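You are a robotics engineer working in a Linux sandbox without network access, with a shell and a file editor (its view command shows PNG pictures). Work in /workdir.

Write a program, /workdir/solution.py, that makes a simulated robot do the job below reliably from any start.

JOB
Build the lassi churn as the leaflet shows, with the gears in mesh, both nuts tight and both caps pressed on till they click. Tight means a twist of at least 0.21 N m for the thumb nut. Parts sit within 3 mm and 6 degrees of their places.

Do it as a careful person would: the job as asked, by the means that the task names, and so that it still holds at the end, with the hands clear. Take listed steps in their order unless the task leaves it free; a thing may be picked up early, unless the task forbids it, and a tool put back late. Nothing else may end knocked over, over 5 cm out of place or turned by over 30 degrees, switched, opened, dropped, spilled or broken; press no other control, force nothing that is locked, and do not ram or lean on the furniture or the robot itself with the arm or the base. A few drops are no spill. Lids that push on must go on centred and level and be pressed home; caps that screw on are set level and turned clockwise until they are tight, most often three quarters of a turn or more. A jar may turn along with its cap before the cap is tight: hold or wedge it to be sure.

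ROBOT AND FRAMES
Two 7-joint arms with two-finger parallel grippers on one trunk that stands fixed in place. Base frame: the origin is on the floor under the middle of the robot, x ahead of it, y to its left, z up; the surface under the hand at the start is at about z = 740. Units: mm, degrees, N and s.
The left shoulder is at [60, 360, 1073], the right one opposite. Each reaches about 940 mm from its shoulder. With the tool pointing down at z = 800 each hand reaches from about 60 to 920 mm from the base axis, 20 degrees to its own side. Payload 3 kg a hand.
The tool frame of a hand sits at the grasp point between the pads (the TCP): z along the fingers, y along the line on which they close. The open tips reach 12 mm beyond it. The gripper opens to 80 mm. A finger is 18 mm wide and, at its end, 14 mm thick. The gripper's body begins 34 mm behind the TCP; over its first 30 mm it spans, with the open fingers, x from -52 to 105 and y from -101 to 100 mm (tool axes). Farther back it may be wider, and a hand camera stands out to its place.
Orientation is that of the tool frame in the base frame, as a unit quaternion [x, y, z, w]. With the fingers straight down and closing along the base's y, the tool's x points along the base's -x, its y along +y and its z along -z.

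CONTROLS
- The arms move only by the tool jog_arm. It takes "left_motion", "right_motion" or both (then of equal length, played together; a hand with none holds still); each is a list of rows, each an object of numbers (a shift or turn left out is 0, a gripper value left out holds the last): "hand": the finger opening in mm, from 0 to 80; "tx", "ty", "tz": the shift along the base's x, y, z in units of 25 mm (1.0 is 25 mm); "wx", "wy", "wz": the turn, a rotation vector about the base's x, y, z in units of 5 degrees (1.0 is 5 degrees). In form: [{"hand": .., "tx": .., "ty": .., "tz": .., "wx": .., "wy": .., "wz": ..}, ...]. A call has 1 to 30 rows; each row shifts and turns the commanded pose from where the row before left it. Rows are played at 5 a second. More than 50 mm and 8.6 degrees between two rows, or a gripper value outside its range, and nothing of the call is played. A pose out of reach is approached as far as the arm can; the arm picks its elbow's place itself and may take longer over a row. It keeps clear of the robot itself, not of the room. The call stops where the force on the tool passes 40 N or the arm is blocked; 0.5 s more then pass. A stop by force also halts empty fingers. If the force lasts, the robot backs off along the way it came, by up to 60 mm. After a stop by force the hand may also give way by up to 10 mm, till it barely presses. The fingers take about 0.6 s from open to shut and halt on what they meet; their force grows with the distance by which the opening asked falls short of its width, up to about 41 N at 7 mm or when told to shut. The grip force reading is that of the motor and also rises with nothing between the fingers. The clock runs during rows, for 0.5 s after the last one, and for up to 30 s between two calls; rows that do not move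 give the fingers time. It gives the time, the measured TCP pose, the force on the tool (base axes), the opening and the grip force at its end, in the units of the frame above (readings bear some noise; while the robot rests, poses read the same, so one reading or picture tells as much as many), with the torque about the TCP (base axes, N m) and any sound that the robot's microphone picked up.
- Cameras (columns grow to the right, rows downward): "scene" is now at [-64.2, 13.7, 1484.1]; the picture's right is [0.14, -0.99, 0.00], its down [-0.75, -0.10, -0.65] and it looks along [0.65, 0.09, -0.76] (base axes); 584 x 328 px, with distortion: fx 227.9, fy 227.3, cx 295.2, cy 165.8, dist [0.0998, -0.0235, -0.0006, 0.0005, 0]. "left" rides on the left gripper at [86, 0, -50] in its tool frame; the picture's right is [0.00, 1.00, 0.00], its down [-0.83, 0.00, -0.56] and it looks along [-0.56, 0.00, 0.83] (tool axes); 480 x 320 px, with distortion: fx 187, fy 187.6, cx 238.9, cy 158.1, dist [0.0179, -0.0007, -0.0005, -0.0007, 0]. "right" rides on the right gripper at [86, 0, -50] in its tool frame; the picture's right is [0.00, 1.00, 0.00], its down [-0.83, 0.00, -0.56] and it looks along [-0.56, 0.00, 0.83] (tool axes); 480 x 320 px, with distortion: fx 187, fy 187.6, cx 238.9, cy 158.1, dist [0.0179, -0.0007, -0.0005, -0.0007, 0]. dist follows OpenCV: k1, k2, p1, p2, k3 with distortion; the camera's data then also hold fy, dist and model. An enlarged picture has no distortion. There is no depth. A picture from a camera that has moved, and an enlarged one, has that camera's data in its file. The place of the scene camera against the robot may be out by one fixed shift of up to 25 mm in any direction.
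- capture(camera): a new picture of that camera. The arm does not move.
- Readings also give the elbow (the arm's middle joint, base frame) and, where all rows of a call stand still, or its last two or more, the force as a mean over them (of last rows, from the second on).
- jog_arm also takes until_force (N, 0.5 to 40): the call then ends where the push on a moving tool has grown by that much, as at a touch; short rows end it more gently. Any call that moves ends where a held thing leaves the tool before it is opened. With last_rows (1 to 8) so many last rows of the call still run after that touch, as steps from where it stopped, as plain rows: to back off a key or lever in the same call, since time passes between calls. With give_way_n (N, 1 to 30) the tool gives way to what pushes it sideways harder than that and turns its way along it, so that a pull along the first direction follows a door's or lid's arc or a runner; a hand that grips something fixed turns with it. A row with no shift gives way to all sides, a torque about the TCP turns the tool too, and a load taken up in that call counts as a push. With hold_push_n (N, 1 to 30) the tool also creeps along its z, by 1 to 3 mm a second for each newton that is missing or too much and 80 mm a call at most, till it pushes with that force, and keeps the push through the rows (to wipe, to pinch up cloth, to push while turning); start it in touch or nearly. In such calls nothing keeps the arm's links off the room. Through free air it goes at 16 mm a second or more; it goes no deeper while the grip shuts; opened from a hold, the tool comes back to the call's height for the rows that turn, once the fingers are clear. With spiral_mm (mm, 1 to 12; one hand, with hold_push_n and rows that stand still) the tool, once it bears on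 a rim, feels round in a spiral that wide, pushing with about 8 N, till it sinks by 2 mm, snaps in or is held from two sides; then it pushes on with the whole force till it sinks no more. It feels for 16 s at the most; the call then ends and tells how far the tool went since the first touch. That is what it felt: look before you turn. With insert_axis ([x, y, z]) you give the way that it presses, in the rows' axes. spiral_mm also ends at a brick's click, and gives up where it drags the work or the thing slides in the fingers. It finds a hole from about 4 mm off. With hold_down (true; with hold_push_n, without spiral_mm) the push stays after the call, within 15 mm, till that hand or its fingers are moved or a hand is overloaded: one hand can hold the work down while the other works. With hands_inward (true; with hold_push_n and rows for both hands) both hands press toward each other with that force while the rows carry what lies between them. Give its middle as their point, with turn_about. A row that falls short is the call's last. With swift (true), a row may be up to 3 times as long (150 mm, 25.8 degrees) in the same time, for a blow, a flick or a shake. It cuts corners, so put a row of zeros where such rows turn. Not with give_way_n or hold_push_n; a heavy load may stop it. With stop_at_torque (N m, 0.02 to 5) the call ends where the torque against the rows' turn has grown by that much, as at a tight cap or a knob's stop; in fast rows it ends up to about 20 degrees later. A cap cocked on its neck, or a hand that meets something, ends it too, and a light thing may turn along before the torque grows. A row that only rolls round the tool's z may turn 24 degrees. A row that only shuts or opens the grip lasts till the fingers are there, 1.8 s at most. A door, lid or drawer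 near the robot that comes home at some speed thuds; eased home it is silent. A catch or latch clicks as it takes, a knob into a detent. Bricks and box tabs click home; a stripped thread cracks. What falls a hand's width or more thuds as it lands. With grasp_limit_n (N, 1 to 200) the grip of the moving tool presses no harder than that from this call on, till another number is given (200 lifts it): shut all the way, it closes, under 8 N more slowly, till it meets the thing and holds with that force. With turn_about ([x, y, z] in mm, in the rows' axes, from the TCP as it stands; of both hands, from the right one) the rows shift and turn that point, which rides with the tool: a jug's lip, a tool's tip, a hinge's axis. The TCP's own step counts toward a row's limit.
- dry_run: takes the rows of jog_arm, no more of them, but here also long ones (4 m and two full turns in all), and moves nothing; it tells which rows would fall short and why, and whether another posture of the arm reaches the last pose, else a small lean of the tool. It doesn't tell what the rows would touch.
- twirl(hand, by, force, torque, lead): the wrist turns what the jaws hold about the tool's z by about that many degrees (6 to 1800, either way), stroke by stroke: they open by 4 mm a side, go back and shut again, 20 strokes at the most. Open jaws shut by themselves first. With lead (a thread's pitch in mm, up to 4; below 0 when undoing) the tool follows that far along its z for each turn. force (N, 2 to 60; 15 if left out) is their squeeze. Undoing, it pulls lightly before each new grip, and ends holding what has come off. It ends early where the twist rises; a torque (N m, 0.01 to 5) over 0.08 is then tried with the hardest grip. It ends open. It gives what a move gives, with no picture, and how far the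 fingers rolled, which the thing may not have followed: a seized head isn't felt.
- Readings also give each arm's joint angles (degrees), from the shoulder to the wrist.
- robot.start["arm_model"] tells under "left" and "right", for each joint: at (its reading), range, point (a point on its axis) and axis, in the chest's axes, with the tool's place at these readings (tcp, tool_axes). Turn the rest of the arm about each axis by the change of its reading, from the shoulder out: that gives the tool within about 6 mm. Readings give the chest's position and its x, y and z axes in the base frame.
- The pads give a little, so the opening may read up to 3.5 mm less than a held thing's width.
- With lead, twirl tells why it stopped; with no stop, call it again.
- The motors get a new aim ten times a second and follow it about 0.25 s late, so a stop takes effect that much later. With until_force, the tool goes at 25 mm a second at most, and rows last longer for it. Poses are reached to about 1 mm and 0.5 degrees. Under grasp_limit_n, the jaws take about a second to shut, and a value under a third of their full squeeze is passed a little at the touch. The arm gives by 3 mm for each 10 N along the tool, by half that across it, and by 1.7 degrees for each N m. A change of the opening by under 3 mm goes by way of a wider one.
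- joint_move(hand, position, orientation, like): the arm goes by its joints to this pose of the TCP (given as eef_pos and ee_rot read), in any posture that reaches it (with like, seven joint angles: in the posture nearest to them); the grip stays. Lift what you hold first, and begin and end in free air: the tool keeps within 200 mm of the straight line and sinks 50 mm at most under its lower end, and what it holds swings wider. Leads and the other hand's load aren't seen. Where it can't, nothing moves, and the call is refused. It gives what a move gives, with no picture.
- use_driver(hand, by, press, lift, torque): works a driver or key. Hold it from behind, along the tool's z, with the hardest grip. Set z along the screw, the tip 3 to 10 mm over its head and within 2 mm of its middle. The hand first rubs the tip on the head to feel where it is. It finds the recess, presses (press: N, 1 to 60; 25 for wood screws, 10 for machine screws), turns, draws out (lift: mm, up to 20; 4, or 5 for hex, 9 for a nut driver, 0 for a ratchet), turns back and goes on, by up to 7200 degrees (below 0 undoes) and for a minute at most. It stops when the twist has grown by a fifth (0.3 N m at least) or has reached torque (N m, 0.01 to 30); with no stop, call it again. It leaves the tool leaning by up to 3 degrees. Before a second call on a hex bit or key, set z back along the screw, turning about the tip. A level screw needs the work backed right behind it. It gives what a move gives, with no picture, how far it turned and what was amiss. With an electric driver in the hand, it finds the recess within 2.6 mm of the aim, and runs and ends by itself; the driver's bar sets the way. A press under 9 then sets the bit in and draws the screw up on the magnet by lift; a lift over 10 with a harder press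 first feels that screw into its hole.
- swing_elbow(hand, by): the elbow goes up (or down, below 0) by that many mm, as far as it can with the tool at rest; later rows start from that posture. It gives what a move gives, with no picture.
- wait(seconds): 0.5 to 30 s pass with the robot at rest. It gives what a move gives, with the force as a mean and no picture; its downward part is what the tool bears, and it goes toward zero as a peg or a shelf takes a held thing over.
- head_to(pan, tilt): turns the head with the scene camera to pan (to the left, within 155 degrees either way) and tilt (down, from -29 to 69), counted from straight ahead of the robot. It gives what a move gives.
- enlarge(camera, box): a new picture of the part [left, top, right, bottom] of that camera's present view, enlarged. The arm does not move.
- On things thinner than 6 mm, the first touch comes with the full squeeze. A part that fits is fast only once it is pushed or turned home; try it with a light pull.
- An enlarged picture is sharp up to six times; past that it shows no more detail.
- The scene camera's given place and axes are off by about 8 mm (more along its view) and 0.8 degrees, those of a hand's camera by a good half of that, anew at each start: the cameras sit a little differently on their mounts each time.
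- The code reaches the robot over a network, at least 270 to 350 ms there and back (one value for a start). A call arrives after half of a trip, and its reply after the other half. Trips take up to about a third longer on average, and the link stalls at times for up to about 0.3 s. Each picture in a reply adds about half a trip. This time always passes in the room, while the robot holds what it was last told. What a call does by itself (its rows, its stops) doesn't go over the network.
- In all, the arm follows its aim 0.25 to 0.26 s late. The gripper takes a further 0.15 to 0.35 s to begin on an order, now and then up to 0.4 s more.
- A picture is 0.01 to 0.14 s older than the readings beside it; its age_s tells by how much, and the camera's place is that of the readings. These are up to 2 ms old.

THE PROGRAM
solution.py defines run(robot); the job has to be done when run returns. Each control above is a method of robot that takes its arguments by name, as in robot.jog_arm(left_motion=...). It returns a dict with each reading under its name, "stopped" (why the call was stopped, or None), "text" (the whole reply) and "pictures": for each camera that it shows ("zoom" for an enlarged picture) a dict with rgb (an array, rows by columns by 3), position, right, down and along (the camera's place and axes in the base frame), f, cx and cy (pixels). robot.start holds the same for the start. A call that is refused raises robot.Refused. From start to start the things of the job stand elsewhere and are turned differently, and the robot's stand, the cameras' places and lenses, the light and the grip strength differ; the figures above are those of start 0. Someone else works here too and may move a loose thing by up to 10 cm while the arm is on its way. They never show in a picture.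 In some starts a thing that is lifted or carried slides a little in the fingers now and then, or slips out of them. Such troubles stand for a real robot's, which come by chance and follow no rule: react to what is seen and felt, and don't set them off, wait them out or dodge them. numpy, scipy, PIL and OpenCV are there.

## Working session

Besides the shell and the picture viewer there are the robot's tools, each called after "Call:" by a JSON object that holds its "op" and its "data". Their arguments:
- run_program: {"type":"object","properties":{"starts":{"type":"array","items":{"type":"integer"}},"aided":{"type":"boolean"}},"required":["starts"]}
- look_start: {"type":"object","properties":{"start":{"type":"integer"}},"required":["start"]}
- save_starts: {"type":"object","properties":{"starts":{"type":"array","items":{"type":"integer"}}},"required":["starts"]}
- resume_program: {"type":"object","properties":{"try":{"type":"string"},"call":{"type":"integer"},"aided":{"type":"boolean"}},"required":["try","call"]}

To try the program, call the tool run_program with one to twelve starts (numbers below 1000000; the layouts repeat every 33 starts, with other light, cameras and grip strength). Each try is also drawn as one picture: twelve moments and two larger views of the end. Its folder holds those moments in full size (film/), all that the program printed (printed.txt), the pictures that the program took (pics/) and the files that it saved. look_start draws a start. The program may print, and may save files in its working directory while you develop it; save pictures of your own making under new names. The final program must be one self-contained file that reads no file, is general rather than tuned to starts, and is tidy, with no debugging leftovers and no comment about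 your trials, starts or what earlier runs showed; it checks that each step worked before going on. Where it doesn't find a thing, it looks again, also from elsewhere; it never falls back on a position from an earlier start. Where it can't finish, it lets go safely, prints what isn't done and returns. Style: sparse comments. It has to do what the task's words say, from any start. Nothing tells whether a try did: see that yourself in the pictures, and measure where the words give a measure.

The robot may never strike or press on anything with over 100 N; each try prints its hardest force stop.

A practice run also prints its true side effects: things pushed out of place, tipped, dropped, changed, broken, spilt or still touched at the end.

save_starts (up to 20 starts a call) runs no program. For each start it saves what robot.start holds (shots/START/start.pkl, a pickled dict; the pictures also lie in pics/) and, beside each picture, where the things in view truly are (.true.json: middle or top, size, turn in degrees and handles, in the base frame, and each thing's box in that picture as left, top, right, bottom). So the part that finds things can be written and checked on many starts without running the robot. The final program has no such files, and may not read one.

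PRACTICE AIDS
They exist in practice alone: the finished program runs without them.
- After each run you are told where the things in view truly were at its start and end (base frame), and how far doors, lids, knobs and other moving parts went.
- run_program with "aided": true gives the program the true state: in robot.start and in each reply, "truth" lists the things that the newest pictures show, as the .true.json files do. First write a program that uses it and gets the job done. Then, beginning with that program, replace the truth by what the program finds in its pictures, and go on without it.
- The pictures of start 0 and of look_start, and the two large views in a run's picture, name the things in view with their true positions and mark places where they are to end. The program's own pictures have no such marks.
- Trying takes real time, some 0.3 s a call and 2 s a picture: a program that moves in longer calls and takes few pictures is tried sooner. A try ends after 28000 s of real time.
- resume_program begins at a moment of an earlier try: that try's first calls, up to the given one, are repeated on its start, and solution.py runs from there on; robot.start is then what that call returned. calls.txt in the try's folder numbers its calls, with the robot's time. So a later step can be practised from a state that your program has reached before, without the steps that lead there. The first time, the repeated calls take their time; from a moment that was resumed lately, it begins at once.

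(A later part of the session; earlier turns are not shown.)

```bash
cd /workdir && wc -l src/*.py && cat src/f_bench.py
```

```text
  129 src/a_geometry.py
  221 src/b_shapes.py
  168 src/c_vision.py
  164 src/d_chart.py
  210 src/e_arm.py
  586 src/f_bench.py
  254 src/g_job.py
 1732 total


# ---------------------------------------------------------------- seeing, fetching and carrying parts

# The leaflet's order, with each part's place along the base and the height of its underside.
PLAN = (("base", 0, 0), ("pot", 0, BOARD), ("shaft", 0, 26), ("wheel", 0, 48), ("spacer", 0, 66), ("wheel", 0, 78),
        ("lid", 0, 104), ("pillar", ROD_SPAN, BOARD), ("pillar", -ROD_SPAN, BOARD), ("bridge", 0, 134),
        ("nut", ROD_SPAN, 148), ("nut", -ROD_SPAN, 148), ("collar", AXLE_SPAN, 148), ("bush", 0, 137),
        ("pinion", 0, 156), ("crank", AXLE_SPAN, 156), ("blue cap", 0, 177), ("red cap", AXLE_SPAN, 177))
# The width between the fingers and the height of the tool.
GRIPS = {"pot": (2.5, 76), "shaft": (8, 140), "wheel": (22, 22.5), "spacer": (20, 14), "lid": (30, 23),
         "pillar": (28, 109), "nut": (28, 15.5), "bush": (23, 24.5), "collar": (24, 13.5), "pinion": (22, 23.5),
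         "blue cap": (18, 15), "red cap": (18, 15)}
# The width and the heights at which a part that has fallen over is taken.
WAISTS = {"shaft": (8.6, 50, 85, 112, 138), "wheel": (67.6, 4.5), "spacer": (20, 6), "pillar": (28, 56, 100), "nut": (28, 9.5),
          "collar": (24, 4), "bush": (23, 15), "pinion": (34.5, 4.7), "blue cap": (18, 6), "red cap": (18, 6)}
KEYED = {"wheel": range(0, 60, 5), "pinion": range(0, 180, 4), "crank": range(0, 360, 5),
         "bridge": (0, -3, 3, 180, 177, 183)}
UNSTEADY = ("pot", "shaft", "pillar", "bridge", "bush", "crank")
REVERSIBLE = ("spacer", "pillar", "collar")
SURE, LEAN_COST, STEEPEST = 0.5, 0.6, 68
# Room that is left to the furniture past the table's left edge.
BESIDE_TABLE = np.r_[grid(range(200, 900, 9), (42,), range(0, 110, 9)), grid(range(200, 900, 9), range(42, 150, 12), (110,))]

# Holds of one family differ only by a turn that leaves the part looking the same.
Hold = namedtuple("Hold", "tool opening held width penalty family")


class Part:
    def __init__(self, kind, offset, level):
        self.kind, self.offset, self.level = kind, offset, level
        self.shape, self.look = SHAPES[kind], LOOKS[kind]
        self.height = self.shape.cloud[:, 2].max()
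        self.span = max(2 * self.look.spread, self.height)
        self.pose = self.home = None
        self.staged = self.fitted = False

    def at(self, x=0.0, y=0.0, z=0.0):
        return carry(self.pose, (x, y, z))

    def fallen(self):
        return tilt_of(self.pose) > 45

    def cloud(self):
        return carry(self.pose, self.shape.cloud)

    def footing(self, T):
        """The point under the part's middle at the height of its lowest corner."""
        return np.r_[carry(T, self.height / 2 * UP)[:2], carry(T, self.shape.cloud)[:, 2].min(initial=T[2, 3])]

    def make_out(self, views, spot, cover):
        """The pose, among all stances near the spot, that the views bear out best, or None."""
        fits, sweep = [], 14 + self.span / 8
        for tilt in {wrap(sign * tilt) for tilt in (0, *STANCES.get(self.kind, ())) for sign in (1, -1)}:
            stance, yaws = pose(rotation=(tilt, 0, 0)), (0,)
            if tilt % 180 or self.kind in KEYED:
                yaws = np.arange(0, 180 if tilt else 360, np.clip(600 / self.span, 3, 15))
            guess = shifted(stance, spot - self.footing(stance))
            fits.append(locate(views, self.shape, guess, [30, 30, 4, 4, 4, 999], (sweep, sweep, 0), spins(yaws),
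                               pose(carry(guess, self.height / 2 * UP)), cover, sweep / 12))
        T, support = max(fits, key=lambda fit: fit[1])
        note('made out', self.kind, self.footing(T), round(tilt_of(T)), [(round(tilt_of(T)), round(float(s), 2)) for T, s in fits])  #D
        if support < SURE - 0.05:
            return None
        if tilt_of(T) < 4:
            T = upright(T[:3, 3], yaw_of(T))
        gap = self.footing(T)[2] - TABLE
        return shifted(T, -gap * (gap < 2.5) * UP)

    def grips(self, yaw):
        """Where fingers at this yaw can take the part: spot, width, height and a penalty."""
        if self.kind == "bridge":
            return [((AXLE_SPAN, 0, 0), 10, 33, 25)] + [((-46, 0, 0), 36, 16.5, 0)] * (yaw % 180 == 0)
        if self.kind == "crank":
            return [((HANDLE_SPAN, 0, 0), 17.8, 42, 20)] + [((0, 0, 0), 22, 24, 0)] * (abs(wrap(yaw, 180)) < 25)
        if self.kind == "pot":
            return [(49 * heading(yaw + side), *GRIPS["pot"], 0) for side in (-90, 90)]
        return [((0, 0, 0), *GRIPS[self.kind], 0)]

    @cached_property
    def holds(self):
        """Ways to take the part; at a pinch by the very tips, or off the middle so that one finger draws it in."""
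        holds, points = [], self.shape.cloud
        for yaw, lean in grid(range(0, 360, 10), range(-48, 49, 6)).tolist():
            rise = tip_depth(lean) - tip_depth(0)
            for index, (spot, width, height, penalty) in enumerate(self.grips(yaw)):
                for short in (0, 6) if abs(lean) >= 30 else (0,):
                    tool = tool_at(spot + (height + rise) * UP - short * np.sign(lean) * heading(yaw), yaw, lean)
                    if clearance(tool, width + 8, points[points[:, 2] > height]) < 2:
                        continue
                    for side in (0,) if self.kind in UNSTEADY else (0, -1, 1):
                        holds.append(Hold(tool @ pose((0, side * (34 - width / 2), 0)), 80 if side else width + 22,
                                          inverse(tool), width, penalty + 2 * short + 22 * abs(side),
                                          (index, lean, short, yaw * (self.kind in KEYED))))
        return holds

    def low_holds(self, lying):
        """Ways to take the part when it has fallen over; those that let the hand right it most cost least."""
        holds, floor = [], self.footing(lying)[2]
        across, *heights = WAISTS[self.kind]
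        for T in [lying] + [lying @ pose(self.height * UP, (180, 0, 0))] * (self.kind in REVERSIBLE):
            ways = [(bearing(T[:3, 2]) + yaw, across) for yaw in (0, 180)]
            if tilt_of(T) > 168:
                ways = [(yaw_of(T) + yaw, across) for yaw in range(90, 450, 60 if self.kind == "wheel" else 18)]
            elif tilt_of(T) < 108 and self.height < 30:
                ways += [(yaw + 90, self.height) for yaw, _ in ways]
            for (yaw, width), height, lean in product(ways, heights, range(-48, 28, 3)):
                waist, corner = carry(T, height * UP), np.array([8 * np.sign(lean), 0, 5])
                tool = tool_at(waist, yaw, lean)
                share = max(1 + (waist[2] - floor - 1) / (tool[2, :3] @ corner), 0)
                tool = tool @ pose(-7 * UP - share * corner)
                held = inverse(tool) @ T
                if clearance(inverse(held), width + 10, self.shape.cloud) > 2:
                    stance = self.righted(held)
                    penalty = 1.5 * tilt_of(stance) + lean_of(stance @ inverse(held)) ** 2 / 100 + abs(height - self.height / 2) / 8
                    holds.append(Hold(inverse(lying) @ tool, min(width + 22, 80), held, width, penalty, len(holds)))
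        least = min((hold.penalty for hold in holds), default=0)
        return [hold._replace(penalty=np.interp(hold.penalty - least, (0, 45, 200), (0, 45, 90))) for hold in holds]

    def righted(self, held):
        """The pose over the origin, as near upright as can be, in which a hand that holds it so can leave the part."""
        needed = np.degrees(np.arctan2(-held[0, 2], -held[2, 2]))
        leans = np.linspace(np.clip(needed, -STEEPEST, STEEPEST), 0, 35)
        if self.height > 100:
            level = needed - np.copysign(90, needed)
            leans = (needed, level) if self.kind == "pillar" and abs(needed) < STEEPEST else (level,)
        for lean in leans:
            tool = tool_at((0, 0, 0), 0, lean)
            footing = np.minimum(self.footing(tool @ held), (np.inf, np.inf, -tip_depth(lean) - 0.5))
            if hand_bottom(tool) > footing[2] + 5.1:
                break
        return upright((0, 0, 0), -yaw_of(tool @ held)) @ shifted(tool @ held, -footing)


class Bench:
    """The two arms and what is known of the things on the table."""

    def __init__(self, robot):
        self.robot = robot
        self.arms = [Arm(robot, "left"), Arm(robot, "right")]
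        self.parts = [Part(*entry) for entry in PLAN]
        self.base, self.shaft = self.part("base"), self.part("shaft")
        self.leaflets, self.brink, self.holder, self.done = [], None, None, 1
        self.first_views, self.first_clouds = [], []

    def part(self, kind):
        return next(part for part in self.parts if part.kind == kind)

    def others(self, *parts):
        return [part for part in self.parts if part.pose is not None and part not in parts]

    def loose(self):
        return [part for kind in LOOKS for part in self.parts if part.kind == kind and not part.fitted]

    def cloud(self, near, *without):
        clouds = [part.cloud() for part in self.others(*without)]
        up, across = grid(np.arange(0.0, 300, 6), np.linspace(-1, 1, 70) * (LEAFLET / 2 + 4)).T
        clouds += [np.c_[x - 6 + 0.5 * up, y + across, TABLE + 0.87 * up] for x, y in self.leaflets]
        clouds += [carry(self.holder, HOLDER.cloud), BESIDE_TABLE + (0, self.brink, TABLE)]
        cloud = np.concatenate(clouds)
        return cloud[length(cloud[:, :2] - near[:2]) < 190 + 2 * (cloud[:, 2] - TABLE)]

    def cover(self, near, *without):
        close = [part for part in self.others(*without) if length((part.at() - near)[:2]) < 130 + part.look.spread]
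        return sum((part.shape.blank().placed(part.pose) for part in close), Shape())

    # ---- calibration and survey

    def calibrate_on_pads(self):
        """Finds each hand camera's true place from the picture of its own finger pads."""
        for lean in (-40, -15, 10):
            move_both(self.arms, [tool_at((380, 200 * arm.sign, 1020), 0, lean) for arm in self.arms], 80)
            for arm in self.arms:
                views = [arm.picture((left, 195, left + 120, 295)) for left in (90, 270)]
                for view in views:
                    view.tool, view.camera, view.fingers = np.eye(4), MOUNT, Shape()
                T, support = locate(views, open_pads(), np.eye(4), [8, 8, 8, 0.3, 0.3, 0.3], (17, 15, 17), step=1.5)
                if support > SURE:
                    arm.mount, arm.pad_views = inverse(T) @ MOUNT, views
            if all(arm.pad_views for arm in self.arms):
                return
        raise Trouble("a hand camera does not show its fingers")

    def calibrate_on_base(self, arm):
        """Refines the camera's axes from views of the base taken at several turns of the hand."""
        if self.base.pose is None:
            self.chart_parts()
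        views = []
        for twist in (-70, 10, 90):
            yaw = bearing(self.base.at() - arm.shoulder) - twist * arm.sign
            self.travel(arm, arm.within_reach(tool_at(self.base.at(z=235) - 15 * heading(yaw), yaw)))
            views.append(arm.look(self.base.at(z=18), 72))
        mount, place, support = fit_mount(arm.mount, arm.pad_views, views, self.base.at())
        note('cal', arm.side, (inverse(arm.mount) @ mount)[:3, 3], turn_of(inverse(arm.mount) @ mount), turn_of(inverse(MOUNT) @ mount), round(support, 2), place)  #D
        if support < 0.75:
            self.base.pose = None
            raise Trouble("the base is not where it was seen")
        arm.mount = mount
        for view in views:
            view.camera = view.tool @ mount
        guess = upright((*place[:2], TABLE), yaw_of(self.base.pose))
        self.base.pose, _ = locate(views, self.base.shape, guess, [1, 1, 0, 0, 0, 3], turns=spins(range(-3, 4)))

    def survey(self, shift=0):
        """Views of the whole table, taken with both hands."""
        for arm in self.arms:
            self.rise(arm)
            self.ease(arm)
        if not all(0 < arm.sign * arm.aim[1, 3] - 150 for arm in self.arms):
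            self.park()
        views = []
        for x, y in np.subtract([(370, 440), (550, 440), (730, 440), (730, 190), (550, 190), (370, 190)], shift):
            move_both(self.arms, [tool_at((x, y - across, 1080), 0) for across in (0, 510)], 80)
            views += [arm.picture((90, 0, 390, 200)) for arm in self.arms]
        move_both(self.arms, [arm.rest for arm in self.arms])
        return views

    def chart_parts(self):
        chart = Chart(self.survey())
        self.leaflets, self.brink = chart.leaflets(), chart.brink()
        for part in self.parts:
            part.pose = None
        for part in self.loose():
            part.pose = chart.find(part.kind, self.vacant(chart.places, 8))
            note('survey', part.kind, part.at(), round(yaw_of(part.pose)), quiet=True)  #D
        self.holder = self.shaft.pose
        self.first_views, self.first_clouds = chart.views, [part.cloud() for part in self.others(self.base)]

    def search(self):
        """Finds every part that has been moved or has fallen."""
        for shift in (0, 45):
            chart = Chart(self.survey(shift))
            for part in self.loose():
                if part.pose is not None:
                    near = length(chart.places - part.footing(part.pose)[:2]) < 12
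                    if chart.hints(part.kind)[near].max(initial=0) < 0.15:
                        note('gone', part.kind, part.at())  #D
                        part.pose = None
            lost = [part for part in self.loose() if part.pose is None and not self.track_down(part, chart.views)]
            if not lost:
                return
        raise Loss(f"the {lost[0].kind} is not to be found")

    def track_down(self, part, views):
        """Looks closely at the places that are more like the part than they were at first; true if it is at one."""
        known = [other.cloud() for other in self.others(self.base)]
        now, before = Chart(views, known), Chart(self.first_views, known + self.first_clouds)
        merit = np.maximum(now.hints(part.kind) - before.hints(part.kind), 0.7 * now.likeness(part.look))
        merit[~self.vacant(now.places, 0, *self.parts) | (now.places[..., 1] < -580)] = -1
        for _ in range(3):
            if merit.max() < 0.1:
                break
            place = now.places[np.unravel_index(merit.argmax(), merit.shape)]
            note('candidate', part.kind, place, round(float(merit.max()), 2))  #D
            on_board = (abs(carry(inverse(self.base.pose), (*place, TABLE))[:2]) < BOARDS["base"]).all()
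            if self.identify(part, np.r_[place, TABLE + BOARD * on_board]):
                part.staged = False
                return True
            merit[length(now.places - place) < 15 + part.span / 5] = -1
        return False

    def identify(self, part, spot):
        """Looks at a spot from three sides; true if the part lies there, whichever way up."""
< truncated lines 272-336 >
...plit(goal), 'joints', arm.joints, quiet=True)  #D
                return
            if "force" in arm.stop:
                break
        raise Trouble(f"the {arm.side} hand did not get to its place")

    # ---- picking

    def effort(self, arm, tool, opening, cloud):
        strain = arm.strain(tool)
        if not np.isfinite(strain) or arm.stretch(shifted(tool, 35 * UP)) > REACH or hand_bottom(tool) < TABLE + 5:
            return np.inf
        room = min(clearance(tool, opening, cloud), arm.forearm_clearance(tool, cloud), hand_bottom(tool) - TABLE + 5)
        lean = lean_of(tool)
        return strain + LEAN_COST * lean + 2 * max(lean - STEEPEST, 0) + max(20 - room, 0) ** 2 / 8 + 100 * (room < 2)

    def seat_chooser(self, part, seats):
        """A function that gives the least effort over the seats for a hand with the part, and that seat."""
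        place, floor = part.footing(seats[0]), 13 if part.kind == "bush" else 3
        cloud, cover = self.cloud(place, part), self.cover(place, part, self.shaft)
        cloud = cloud[(length((cloud - place)[:, :2]) > 12) & (cloud[:, 2] > place[2] + floor)]

        def choose(arm, held, width, then=None):
            tools = [seat @ inverse(held) for seat in seats]
            efforts = np.array([self.effort(arm, tool, width + 12, cloud) for tool in tools])
            if then:
                efforts += [self.effort(arm, seat @ then.tool, then.opening, cloud) / 2 for seat in seats]
            if "cap" in part.kind:
                efforts += 8 * cover.hides(place + 15 * UP, np.array([carry(tool, MOUNT[:3, 3]) for tool in tools]))
            return efforts.min(), seats[efforts.argmin()]

        return choose

    def choose_grasp(self, part, seats):
        """The best arm and hold, and whether the part should be set down and taken anew on its way."""
        cloud, cover = self.cloud(part.at(z=part.height / 2), part), self.cover(part.at(), part)
        choose, onward = self.seat_chooser(part, seats), {}
        if part.fallen():
            holds, regrasp = part.low_holds(part.pose), 150 if part is self.shaft else -1
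        else:
            holds, regrasp = part.holds, np.inf if part.staged or part.kind in ("shaft", "bridge") else 28
        detours = {arm: 3 * arm.resting() + max(-arm.sign * part.at()[1], 0) / 25 for arm in self.arms}
        best = 190 + 80 * part.fallen(), None, None, False
        for hold in sorted(holds, key=lambda hold: hold.penalty + LEAN_COST * lean_of(hold.tool)):
            if hold.penalty + LEAN_COST * lean_of(hold.tool) > best[0]:
                break
            tool = part.pose @ hold.tool
            for arm in self.arms:
                effort = self.effort(arm, tool, hold.opening, cloud) + hold.penalty + detours[arm]
                if effort > min(best[0], 140):
                    continue
                effort += 30 * cover.hides(carry(tool, MOUNT[:3, 3]) + 35 * UP, part.at(z=part.height / 2)[None])[0]
                key = arm, hold.family
                if key not in onward:
                    askew = lean_of(hold.tool) > (1 if part.kind == "nut" else 20)
                    onward[key] = choose(arm, hold.held, hold.width)[0] + 30 * askew
                option = effort + min(onward[key], regrasp), arm, hold, onward[key] > regrasp
                best = min(best, option, key=lambda option: option[0])
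        if best[1] is None:
            self.rake(part, cloud)
            raise Trouble(f"no hand can get at the {part.kind}")
        note('grasp', part.kind, best[1].side, best[1].split(part.pose @ best[2].tool), best[2].width, best[2].opening, best[2].family, 'STAGE' * int(best[3]), round(best[0], 1))  #D
        return best[1:]

    def rake(self, part, cloud):
        """Draws a low part away from the tall things near it with the shut fingers, and looks where it ends."""
        own, middle = part.cloud(), part.at(z=part.height / 2)
        tall = cloud[cloud[:, 2] > TABLE + 55] - middle
        options = [(130, None, None, None)]
        if len(tall) and own[:, 2].max() < TABLE + 60:
            toward = bearing(length(tall) ** -4 @ tall)
            for arm, share, veer, flip, lean in product(self.arms, (0.1, 0.3, 0.5, 0.7, 0.9), range(-40, 41, 20), (0, 180), (-12, 0, 12)):
                way = heading(toward + veer)
                start = tool_at((*part.at(z=share * part.height)[:2], own[:, 2].min() + tip_depth(lean) + 1.5),
                                toward + veer + flip, lean)
                while clearance(start, 0, own) < 3:
                    start = shifted(start, 2 * way)
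                effort = max(self.effort(arm, shifted(start, -pull * way), 0, cloud) for pull in (0, 25))
                options.append((effort + abs(veer) / 3 + abs(share - 0.5) * 30, arm, start, way))
        _, arm, start, way = min(options, key=lambda option: option[0])
        note('rake', part.kind, _, arm and arm.split(start), way)  #D
        spot, part.pose = part.footing(part.pose), None
        if arm:
            self.travel(arm, shifted(start, 45 * UP), 0)
            if arm.move(start, speed=25, until_force=6) or arm.pose[2, 3] < start[2, 3] + 2:
                arm.move(shifted(start, -60 * way), speed=25, until_force=6)
            self.identify(part, spot + 0.8 * (arm.aim - start)[:3, 3] * (1, 1, 0))

    def sight(self, arm, part, sweep, turns=(0,)):
        """Measures a part that rests on the table; true if it is where it was thought to be."""
        in_holder = part is self.shaft and not part.fallen()
        shape, guess = (FLANGE + HOLDER, self.holder) if in_holder else (part.shape, part.pose)
        view = arm.look(carry(guess, shape.cloud), sweep + 4)
        spread = [20, 20, 0.3, 0, 0, 3 if part.fallen() else 999 * (part.kind in KEYED)]
        T, support = locate([view], shape, guess, spread, (sweep, sweep, 0), spins((0,) if part.fallen() else turns),
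                            cover=self.cover(part.at(), part))
        if support < SURE - 0.08 * (part is self.shaft) - 0.06 * part.fallen():
            return False
        part.pose = T
        if in_holder:
            self.holder = T
            return self.sight_shaft(arm) is not None
        return True

    def sight_mark(self, arm, mark, guess):
        """The place of a pin's top or a hollow's mouth, or None."""
        owner = self.part(mark.owner)
        if owner is self.shaft:
            return self.sight_shaft(arm)
        view = arm.look(guess + mark.shape.cloud, 12)
        T, support = locate([view], mark.shape, pose(guess), [8, 8, 0.3, 0, 0, 0], (8, 8, 0),
                            cover=self.cover(guess, owner), step=0.5)
        return T[:3, 3] if support > SURE else None

    def sight_shaft(self, arm):
        """Measures the lean and turn of the shaft, which stands loosely on its foot; gives its top or None."""
        shaft, shape, pivot = self.shaft, MARKS["shaft"].shape, self.shaft.at(z=10)
        guess = pose(pivot + (shaft.height - 10) * UP)
        view = arm.look(carry(guess, shape.cloud), 14)
        turns = [turn_of(turn((*lean, 0)) @ turn((0, 0, yaw))) for lean in [(0, 0), *circle(2.8, 6)] for yaw in range(0, 60, 10)]
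        T, support = locate([view], shape, guess, [2, 2, 0.3, 4, 4, 999], (4, 4, 0), turns, pose(pivot),
                            self.cover(pivot, shaft), step=0.5)
        if support < SURE:
            return None
        shaft.pose = pose(pivot, swing(UP, unit(T[:3, 3] - pivot))) @ upright(-10 * UP, yaw_of(T))
        return T[:3, 3]

    def find(self, part, seats):
        """Goes over the part and makes sure of it, searching the table anew if it is not there."""
        for _ in range(3):
            if part.pose is None:
                self.search()
            arm, hold, _ = self.choose_grasp(part, seats)
            tool = part.pose @ hold.tool
            aside = -50 * np.sign(arm.twist(tool))
            for view in (tool, pose(tool[:3, 3], turn((0, 0, aside)) @ tool[:3, :3])):
                self.travel(arm, arm.within_reach(shifted(self.aloft(arm, view), 15 * UP)), 80)
                if self.sight(arm, part, 12, KEYED.get(part.kind, (0,))):
                    return
            part.pose = None
        raise Loss(f"the {part.kind} is not to be found")

    def fetch(self, part, seats):
        """The arm that holds the part, once it is picked up in a way that suits one of the seats."""
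        for _ in range(8):
            for arm in self.arms:
                if arm.load:
                    return arm
            self.find(part, seats)
            arm, hold, regrasp = self.choose_grasp(part, seats)
            self.pick(arm, part, hold)
            if regrasp:
                self.set_down(arm)
        raise Loss(f"the {part.kind} will not stand upright")

    def pick(self, arm, part, hold):
        self.travel(arm, shifted(part.pose @ hold.tool, 35 * UP), hold.opening)
        if not self.sight(arm, part, 4):
            raise Trouble(f"the {part.kind} is no longer where it was")
        tool = part.pose @ hold.tool
        arm.move(shifted(tool, 31 * UP), tool, speed=25, until_force=8)
        if arm.pose[2, 3] > tool[2, 3] + 3:
            raise Trouble(f"the fingers met something on their way to the {part.kind}")
        arm.grip(0)
        note('gripped', part.kind, arm.opening, arm.force)  #D
        if not max(hold.width - 3.5, 1.4) < arm.opening < hold.width + 1.8:
            arm.grip(hold.opening)
            raise Trouble(f"the {part.kind} is not between the fingers")
        arm.load, arm.held, arm.width, part.home = part, hold.held, hold.width, tool @ hold.held
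        self.inspect(arm)
        arm.move(shifted(arm.aim, 26 * UP), speed=50)

    def inspect(self, arm):
        """Measures how the held part sits in the fingers, searching wider if it has slid."""
        part, fits = arm.load, []
        shape = part.shape + FLANGE.blank() if part is self.shaft else part.shape
        wide = grid((0,), (0, -3, 3, -6, 6, *range(10, 31, 5), *range(-30, -9, 5)), (0, -3, 3) if part.kind in KEYED else (0,))
        for sweep, tilts, doubt in ((3, [(0, 0, 0)], 0), (10, wide, 0.1)):
            view = arm.look([carry(arm.aim @ pose(rotation=tilt) @ arm.held, part.shape.cloud) for tilt in tilts], sweep + 3)
            T, support = locate([view], shape, view.tool @ arm.held, [sweep, 0.5, sweep, sweep / 4, 3 + np.max(tilts), 3],
                                (sweep, 0, sweep), tilts, view.tool, self.cover(part.at(), part))
            fits.append((support - doubt, support, inverse(view.tool) @ T))
            if support > SURE + 0.08:
                break
        _, support, held = max(fits, key=lambda fit: fit[0])
        change = held @ inverse(arm.held)  #D
        note('held', part.kind, change[:3, 3], turn_of(change), round(support, 2), arm.opening)  #D
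        if support < SURE - 0.05:
            raise Hitch(f"the {part.kind} does not show in the fingers as it should")
        arm.held, part.pose = held, arm.aim @ held

    def lower(self, arm, goal):
        """Lowers the held part along its axis to a pose, or until it touches; true if it got there."""
        start, end = (slid_to(goal, z) @ inverse(arm.held) for z in (arm.load.at()[2], goal[2, 3] - 2.5))
        speed = np.clip(7 + (start - end)[2, 3] / 7, 8, 25)
        arm.move(start, end, speed=speed, until_force=float(2.5 + speed / 4))
        note('lowered', arm.load.kind, round(goal[2, 3] - TABLE), (arm.pose - end)[:3, 3] - 2.5 * UP, arm.force, bool(arm.stop))  #D
        return arm.pose[2, 3] < end[2, 3] + 4.5

    def feed(self, arm, goal, trials):
        """Lowers the held part, trying small shifts or turns of the goal where it is held up; gives the one that went."""
        for count, trial in enumerate([np.eye(4)] + trials):
            if self.lower(arm, goal @ trial):
                return goal @ trial
            arm.move(shifted(arm.aim, 4 * UP), speed=25)
            if count % 5 == 1:
                self.inspect(arm)
        raise Hitch(f"the {arm.load.kind} does not go into its place")

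    def release(self, arm):
        arm.load = None
        arm.grip(arm.width + 12)
        arm.move(arm.within_reach(shifted(arm.aim, 45 * UP)), speed=100)

    def free_spots(self, part):
        """Places for a part in the middle of the table, those with the most room around them first."""
        places = grid(range(440, 721, 20), self.brink - np.arange(120, 821, 20), (TABLE,))
        places = places[self.vacant(places[:, :2], part.look.spread + 25, part)
                        & (length(places - self.holder[:3, 3]) > part.span / 2 + 40)]
        cloud = np.concatenate([other.cloud()[::5] for other in self.others(part)])
        gaps = length(places[:, None, :2] - cloud[:, :2])
        room = np.minimum(gaps[:, cloud[:, 2] > TABLE + 45].min(1), 160) + np.minimum(gaps.min(1), 70)
        return places[np.argsort(0.1 * length(places - self.base.at()) - room)]

    def choose_spot(self, arm):
        """Where the held part can be left: on a free spot, or else where it was taken from."""
        part = arm.load
        stance, best = part.righted(arm.held), (120, part.home)
        places, then = [*self.free_spots(part)[:150:6], part.footing(part.home)], None
        if part is self.shaft and tilt_of(part.home) < 45:
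            stance, places = np.eye(4), [self.holder[:3, 3]]
        elif part.height > 100 and tilt_of(stance) > 45:
            then = min(part.low_holds(stance), key=lambda hold: hold.penalty + 99 * (lean_of(hold.tool) > STEEPEST))
        for place in places:
            yaws = (0,) if part.kind == "bridge" else range(0, 360, 15)
            spots = [upright(place, yaw_of(part.home) + yaw) @ stance for yaw in yaws]
            spots = [T for T in spots if self.vacant(carry(T, part.shape.cloud)[:, :2], 6, part).all()]
            if spots:
                best = min(best, self.seat_chooser(part, spots)(arm, arm.held, arm.width, then), key=lambda option: option[0])
            if best[0] < 8 + 1.5 * LEAN_COST * lean_of(stance @ inverse(arm.held)):
                break
        note('set down', part.kind, best[1][:3, 3], round(tilt_of(best[1])), arm.split(best[1] @ inverse(arm.held)), round(best[0], 1))  #D
        return best[1]

    def set_down(self, arm):
        """Leaves the held part on the table, and sees how it settles if it could not be stood upright."""
        part, spot = arm.load, self.choose_spot(arm)
        self.travel(arm, arm.within_reach(shifted(spot, 35 * UP) @ inverse(arm.held)))
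        if tilt_of(spot) < 4:
            with suppress(Hitch):
                self.inspect(arm)
        with suppress(Hitch):
            self.feed(arm, spot, shifts(2) if part is self.shaft and tilt_of(spot) < 4 else [])
        self.release(arm)
        part.pose, part.staged = spot, True
        if tilt_of(spot) < 4:
            part.pose = upright(part.footing(spot), yaw_of(spot))
        else:
            self.identify(part, part.footing(spot))
```

```bash
cd /workdir && sed -n 268,340p src/f_bench.py; cat src/g_job.py
```

```text
            yaw = bearing(spot - arm.shoulder) + twist
            self.travel(arm, arm.within_reach(self.aloft(arm, tool_at(spot - 60 * heading(yaw), yaw))), 80)
            views.append(arm.look(spot + extent, 18))
        part.pose = part.make_out(views, spot, self.cover(spot, part))
        if part is self.shaft and part.pose is not None and not part.fallen():
            self.holder = upright((*part.at()[:2], self.holder[2, 3]))
        return part.pose is not None

    def vacant(self, places, margin, *without):
        free = places[..., 1] < self.brink - margin
        for x, y in self.leaflets:
            free &= (places[..., 0] < x - 5 - margin) | (abs(places[..., 1] - y) > LEAFLET / 2 + margin)
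        for part in self.others(*without):
            local = (places - part.at()[:2]) @ turn((0, 0, yaw_of(part.pose)))[:2, :2]
            if part.kind in BOARDS:
                free &= (abs(local) - margin > BOARDS[part.kind]).any(-1)
            else:
                free &= length(local) > part.look.spread + margin
        return free

    # ---- moving about

    def aloft(self, arm, tool):
        """The tool's pose at the height where the hand and its load pass over everything."""
        skyline = max([TABLE + 165] + [part.at(z=part.height)[2] for part in self.others(arm.load)])
        lowest = min(tool[2, 3] - 15, hand_bottom(tool))
        if arm.load:
            lowest = min(lowest, carry(tool @ arm.held, arm.load.shape.cloud)[:, 2].min())
        return shifted(tool, (skyline + 24 - lowest) * UP)

    def above(self, arm, tool):
        return arm.within_reach(max(tool, self.aloft(arm, tool), key=lambda T: T[2, 3]))

    def rise(self, arm):
        goal = self.above(arm, arm.aim)
        if goal[2, 3] > arm.aim[2, 3] + 2:
            arm.move(goal, speed=60)

    def ease(self, arm, slack=30):
        """Brings a wandering elbow back, high over everything and if need be with the upper arm upright."""
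        high = shifted(self.above(arm, shifted(arm.aim, -45 * UP)), 45 * UP)
        for goal in (arm.within_reach(high), tool_at(arm.shoulder + [540, 0, 10], 0)):
            if arm.winding() > slack:
                arm.move(self.above(arm, arm.aim), self.above(arm, goal))
                arm.unwind()

    def park(self, *keep):
        for arm in self.arms:
            if arm not in keep and not arm.resting():
                self.cross(arm, arm.rest)

    def travel(self, arm, goal, opening=None):
        self.park(arm)
        self.cross(arm, goal, opening)

    def cross(self, arm, goal, opening=None):
        """Goes up, across and down to the goal."""
        for slack in (70 if arm.load else 30, 0):
            self.ease(arm, slack)
            if arm.move(self.above(arm, arm.aim), self.above(arm, goal), goal, opening=opening):
                note('   at', arm.side, arm.split(goal), 'joints', arm.joints, quiet=True)  #D
                return
            if "force" in arm.stop:
                break
        raise Trouble(f"the {arm.side} hand did not get to its place")

    # ---- picking

    def effort(self, arm, tool, opening, cloud):
        strain = arm.strain(tool)
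        if not np.isfinite(strain) or arm.stretch(shifted(tool, 35 * UP)) > REACH or hand_bottom(tool) < TABLE + 5:
            return np.inf
        room = min(clearance(tool, opening, cloud), arm.forearm_clearance(tool, cloud), hand_bottom(tool) - TABLE + 5)


# ---------------------------------------------------------------- the steps of the leaflet

PITCH, PAST_SHOULDER = 1.25, 162
# A weak grip slips on the nut before the full torque, so later rounds ask for less, though always over 0.21 N m.
TORQUES = (0.3, 0.3, 0.3, 0.3, 0.28, 0.26, 0.25, 0.24, 0.24)
SLIDERS = ("wheel", "spacer", "lid")
HOLLOWS = {"lid": "rim", "bush": "hole"}
WIGGLES = {"wheel": (8, -8, 16, -16, 24, -24, 30), "pinion": (12, -12, 24, -24, 6, -6, 18, -18, 30),
           "crank": (3, -3, 6, -6, 9, -9)}


class Churn(Bench):
    def seats(self, part):
        """The poses in which the hand may leave the part; one that slides down the shaft is left higher up."""
        line = yaw_of(self.base.pose)
        yaws = line + np.arange(0, 360, 180 if part.kind == "bridge" else 12)
        if part.kind in ("wheel", "pinion"):
            yaws = yaw_of(self.shaft.pose) + np.arange(0, 360, 60)
        if part.kind == "crank":
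            yaws = [line - wrap(yaw_of(self.part("pinion").pose) - line, 36) * 10 / 24]
        level = MARKS["shaft"].level - PALM - GRIPS[part.kind][1] + 2 if part.kind in SLIDERS else part.level
        return [upright(self.base.at(part.offset, z=level), yaw) for yaw in yaws]

    def vantage(self, arm, tool, points, cover, tried):
        """A pose aloft, turned like the tool, from which the camera sees the points past the fingers and their load."""
        tool = self.aloft(arm, tool)
        camera, own = tool @ arm.mount, fingers(round(arm.opening)).placed(tool)
        if arm.load:
            own += arm.load.shape.blank().placed(tool @ arm.held)
        options = []
        for shift in grid(range(-240, 241, 15), range(-240, 241, 15), (0,)):
            ray = camera[:3, 3] + shift - points.mean(0)
            slant = np.degrees(np.arctan2(length(ray[:2]), ray[2]))
            stale = any(length(tool[:3, 3] + shift - T[:3, 3]) < 40 for T in tried)
            options.append((abs(slant - 16) / 6 + length(shift) / 60 + 9 * stale, shift))
        halo = np.concatenate([points + (*step, 0) for step in circle(8, 4)])
        best = np.inf, arm.within_reach(tool)
        for cost, shift in sorted(options, key=lambda option: option[0])[:300]:
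            if cost < best[0] and np.isfinite(arm.strain(shifted(tool, shift))):
                local = carry(inverse(camera), halo - shift)
                lost = (abs(local[:, :2]) > local[:, 2:] * [1.2, 0.8]).any(1) | own.hides(camera[:3, 3], halo - shift)
                cost += 15 * lost.mean() + 15 * cover.hides(camera[:3, 3] + shift, points).mean()
                best = min(best, (cost, shifted(tool, shift)), key=lambda option: option[0])
        note('   vantage', round(best[0], 1), (best[1] - tool)[:2, 3], quiet=True)  #D
        return best[1]

    def seek_mark(self, arm, tool, name, offset):
        """Measures a mark of the churn with the hand that will use it, from several places if need be."""
        mark, tried = MARKS[name], []
        for attempt in range(4):
            if attempt == 2:
                self.find_churn(arm, 105, range(-30, 31, 5))
            guess = self.base.at(offset, z=mark.level)
            cover = self.cover(guess, self.part(mark.owner), arm.load)
            tried.append(self.vantage(arm, tool, guess + mark.shape.above(-6).cloud[::3], cover, tried))
            if length((tried[-1] - arm.aim)[:3, 3]) > 3:
                self.travel(arm, tried[-1])
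            found = self.sight_mark(arm, mark, guess)
            if found is not None:
                return found
        raise Trouble(f"the {name} is not to be seen")

    def find_churn(self, arm, sweep, turns):
        """Measures anew where the churn stands as a whole."""
        built, back = [part for part in self.parts if part.fitted], inverse(self.base.pose)
        shape = sum((part.shape.placed(back @ part.pose) for part in built if part.look.spread > 45), Shape())
        corners = carry(self.base.pose, grid((-ROD_SPAN, 0, ROD_SPAN), (-50, 50), (60,)))
        self.travel(arm, arm.within_reach(shifted(self.vantage(arm, arm.aim, corners, Shape(), []), (50 + sweep) * UP)))
        view = arm.look(corners, sweep + 20)
        T, support = locate([view], shape, self.base.pose, [99, 99, 0, 0, 0, 99], (sweep, sweep, 0),
                            spins(turns), cover=self.cover(arm.aim[:3, 3], *built), step=1 + sweep / 50)
        if support > SURE:
            for part in built:
                part.pose = T @ back @ part.pose

    def line_up(self, arm, part):
        """Holds the part just over what takes it; gives its pose where it enters and the place where it ends."""
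        _, seat = self.seat_chooser(part, self.seats(part))(arm, arm.held, arm.width)
        tool = seat @ inverse(arm.held)
        name = {"pot": "ring", "shaft": "socket", "bridge": "rod"}.get(part.kind) or PINS[abs(part.offset)]
        tops = [self.seek_mark(arm, tool, name, offset)
                for offset in ((-ROD_SPAN, ROD_SPAN) if part.kind == "bridge" else (part.offset,))]
        top = end = np.mean(tops, 0)
        if part.kind in HOLLOWS:
            end = self.seek_mark(arm, tool, HOLLOWS[part.kind], 0)
        elif part.kind in SLIDERS:
            end = self.shaft.at()
        self.inspect(arm)
        effort, seat = self.seat_chooser(part, self.seats(part))(arm, arm.held, arm.width)
        if effort > 100:
            self.set_down(arm)
            raise Trouble(f"the {part.kind} sits too far askew in the fingers")
        yaw = yaw_of(seat)
        if part.kind == "bridge":
            yaw += wrap(bearing(tops[1] - tops[0]) - yaw, 180)
        entry = pose(top, swing(UP, self.shaft.pose[:3, 2] if part.kind in SLIDERS else UP) @ turn((0, 0, yaw)))
        hover = entry @ pose({"pot": 22, "shaft": 22, "bridge": 35}.get(part.kind, 11) * UP) @ inverse(arm.held)
        if not arm.move(self.above(arm, hover), hover, speed=100):
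            raise Trouble(f"the {part.kind} did not get over its place")
        self.inspect(arm)
        return entry, end

    def lowest(self, arm, part, goal):
        """The height to which the hand can lead a part before the palm meets the top of the shaft."""
        tip = np.c_[goal[:2, 3] + circle(4, 4), np.full(4, TABLE + MARKS["shaft"].level)]
        height = goal[2, 3]
        while height > TABLE + part.level and clearance(at_height(goal, height) @ inverse(arm.held), 80, tip) > 5:
            height -= 1
        return max(height, TABLE + part.level)

    def fit(self, part):
        arm = self.fetch(part, self.seats(part))
        goal, end = self.line_up(arm, part)
        try:
            goal = self.lead(arm, part, goal, end)
        except Slip:
            if part.kind == "nut" or "cap" in part.kind:
                raise
        if part.kind == "nut":
            part.fitted = True
            return
        self.release(arm)
        part.pose = at_height(goal, TABLE + part.level)
        self.confirm(arm, part)

    def lead(self, arm, part, goal, end):
        """Takes the part from where it enters as far down as the hand goes with it; gives the pose that it has there."""
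        floor = TABLE + part.level
        goal = self.feed(arm, slid_to(goal, max(goal[2, 3] - 5, floor)), shifts(2.5 if part.height > 80 else 1.3))
        if part.kind in (*WIGGLES, *SLIDERS, *HOLLOWS):
            trials = [upright((0, 0, 0), yaw) for yaw in WIGGLES.get(part.kind, ())] + shifts(1)
            goal = self.feed(arm, slid_to(goal, TABLE + PAST_SHOULDER), trials[:13])
        if part.kind in (*SLIDERS, *HOLLOWS):
            goal = upright((*end[:2], goal[2, 3]), yaw_of(goal))
        if part.kind in SLIDERS:
            goal = self.feed(arm, at_height(goal, self.lowest(arm, part, goal)), shifts(1))
        elif "cap" in part.kind:
            self.press(arm, part)
        elif part.kind != "nut" and goal[2, 3] > floor + 1:
            goal = self.feed(arm, at_height(goal, floor), shifts(1))
        return goal

    def press(self, arm, cap):
        for _ in range(8):
            if "snap" in arm.heard:
                arm.move(shifted(arm.aim, -2 * UP), shifted(arm.aim, 0.3 * max(arm.force[2], 0) * UP), speed=10)
                return
            arm.move(shifted(arm.aim, -2.5 * UP), speed=10, until_force=25)
            note('push', arm.pose[2, 3], arm.force, arm.heard)  #D
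            if arm.force[2] > 28 and "snap" not in arm.heard:
                break
        raise Trouble(f"the {cap.kind} did not click")

    def confirm(self, arm, part):
        """Makes sure by eye that the part sits at its height, with more views where the first leaves doubt."""
        views = []
        for side in (0, 45, -90):
            if side:
                self.travel(arm, self.above(arm, shifted(arm.aim, side * arm.aim[:3, 1] - 25 * arm.aim[:3, 0])), 80)
            if part is self.shaft:
                part.fitted = self.sight_shaft(arm) is not None
            else:
                views.append(arm.look(part.cloud(), 8))
                play = 12 * (part.kind in WIGGLES)
                T, support = locate(views, part.shape, part.pose, [3, 3, 6, 2, 2, 20 * (part.kind in KEYED)], (4, 4, 6),
                                    spins(range(-play, play + 1, 3)), cover=self.cover(part.at(), part))
                if support > SURE - 0.05 and abs(T[2, 3] - part.pose[2, 3]) < 3.5:
                    part.pose, part.fitted = at_height(T, part.pose[2, 3]), True
            if part.fitted:
                return
        part.pose = T if views and support > SURE else None
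        raise Trouble(f"the {part.kind} does not sit in its place")

    def tighten(self, nut):
        arm = next(arm for arm in self.arms if not arm.resting())
        height = GRIPS["nut"][1]
        for torque in TORQUES:
            if not arm.load or lean_of(arm.aim) > 1.5 or length(arm.held[:3, 3] - height * UP) > 1.8:
                arm.load = None
                arm.grip(44)
                self.sight_nut(arm, nut)
                arm.move(tool_at(nut.at(z=height), arm.split(arm.aim)[5]), speed=25)
            arm.load, start = None, arm.aim
            to_go = max(nut.at()[2] - TABLE - nut.level, 0) / PITCH * 360
            arm.work("twirl", by=float(min(to_go + 360, 1080)), force=30.0, lead=PITCH, torque=torque)
            note('twirl', arm.stop, arm.split(arm.pose), arm.force, arm.opening, arm.joints)  #D
            nut.pose = shifted(nut.pose, (arm.aim - start)[:3, 3])
            if "torque asked for" in arm.stop:
                self.sight_nut(arm, nut)
                if nut.at()[2] < TABLE + nut.level + 2.2:
                    self.rise(arm)
                    self.find_churn(arm, 10, range(-6, 7, 2))
                    return
                arm.work("twirl", by=-180.0, lead=-PITCH)
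        raise Trouble("a nut does not come tight")

    def sight_nut(self, arm, nut):
        view = arm.look(nut.cloud(), 8)
        T, support = locate([view], nut.shape, nut.pose, [3, 3, 4, 0.5, 0.5, 0], (6, 6, 6), cover=self.cover(nut.at(), nut))
        if support < SURE:
            raise Trouble("a nut is not on its rod")
        nut.pose = upright(T[:3, 3])

    def persist(self, step, *values):
        """Does a step, beginning it anew from a safe height whenever it goes wrong."""
        for attempt in range(8):
            try:
                return step(*values)
            except Trouble as trouble:
                note('TROUBLE', trouble)  #D
                if attempt == 7 or isinstance(trouble, Loss):
                    raise
            with suppress(Trouble):
                self.withdraw(let_go=attempt % 2)

    def withdraw(self, let_go):
        for arm in self.arms:
            self.rise(arm)
            if arm.load and let_go:
                self.set_down(arm)

    def build(self):
        self.prepare()
        for part in self.parts[1:]:
            if part.fitted: continue  #D
            checkpoint(self)  #D
            self.persist(self.fit, part)
            if part.kind == "nut":
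                self.persist(self.tighten, part)
            if part.kind == "bridge" and abs(wrap(yaw_of(part.pose) - yaw_of(self.base.pose))) > 90:
                self.base.pose = self.base.pose @ upright((0, 0, 0), 180)
            self.done += 1

    def prepare(self):
        if restore(self): return  #D
        self.calibrate_on_pads()
        for arm in self.arms[::-1]:
            self.persist(self.calibrate_on_base, arm)
        self.base.fitted = True


def run(robot):
    churn = Churn(robot)
    try:
        churn.build()
        print("The churn is built.")
    except (Trouble, robot.Refused) as trouble:
        print(f"Stopped because {trouble}. Not done:", ", ".join(part.kind for part in churn.parts[churn.done:]))
        with suppress(Trouble, robot.Refused):
            churn.withdraw(let_go=True)
    with suppress(Trouble, robot.Refused):
        churn.park()
```

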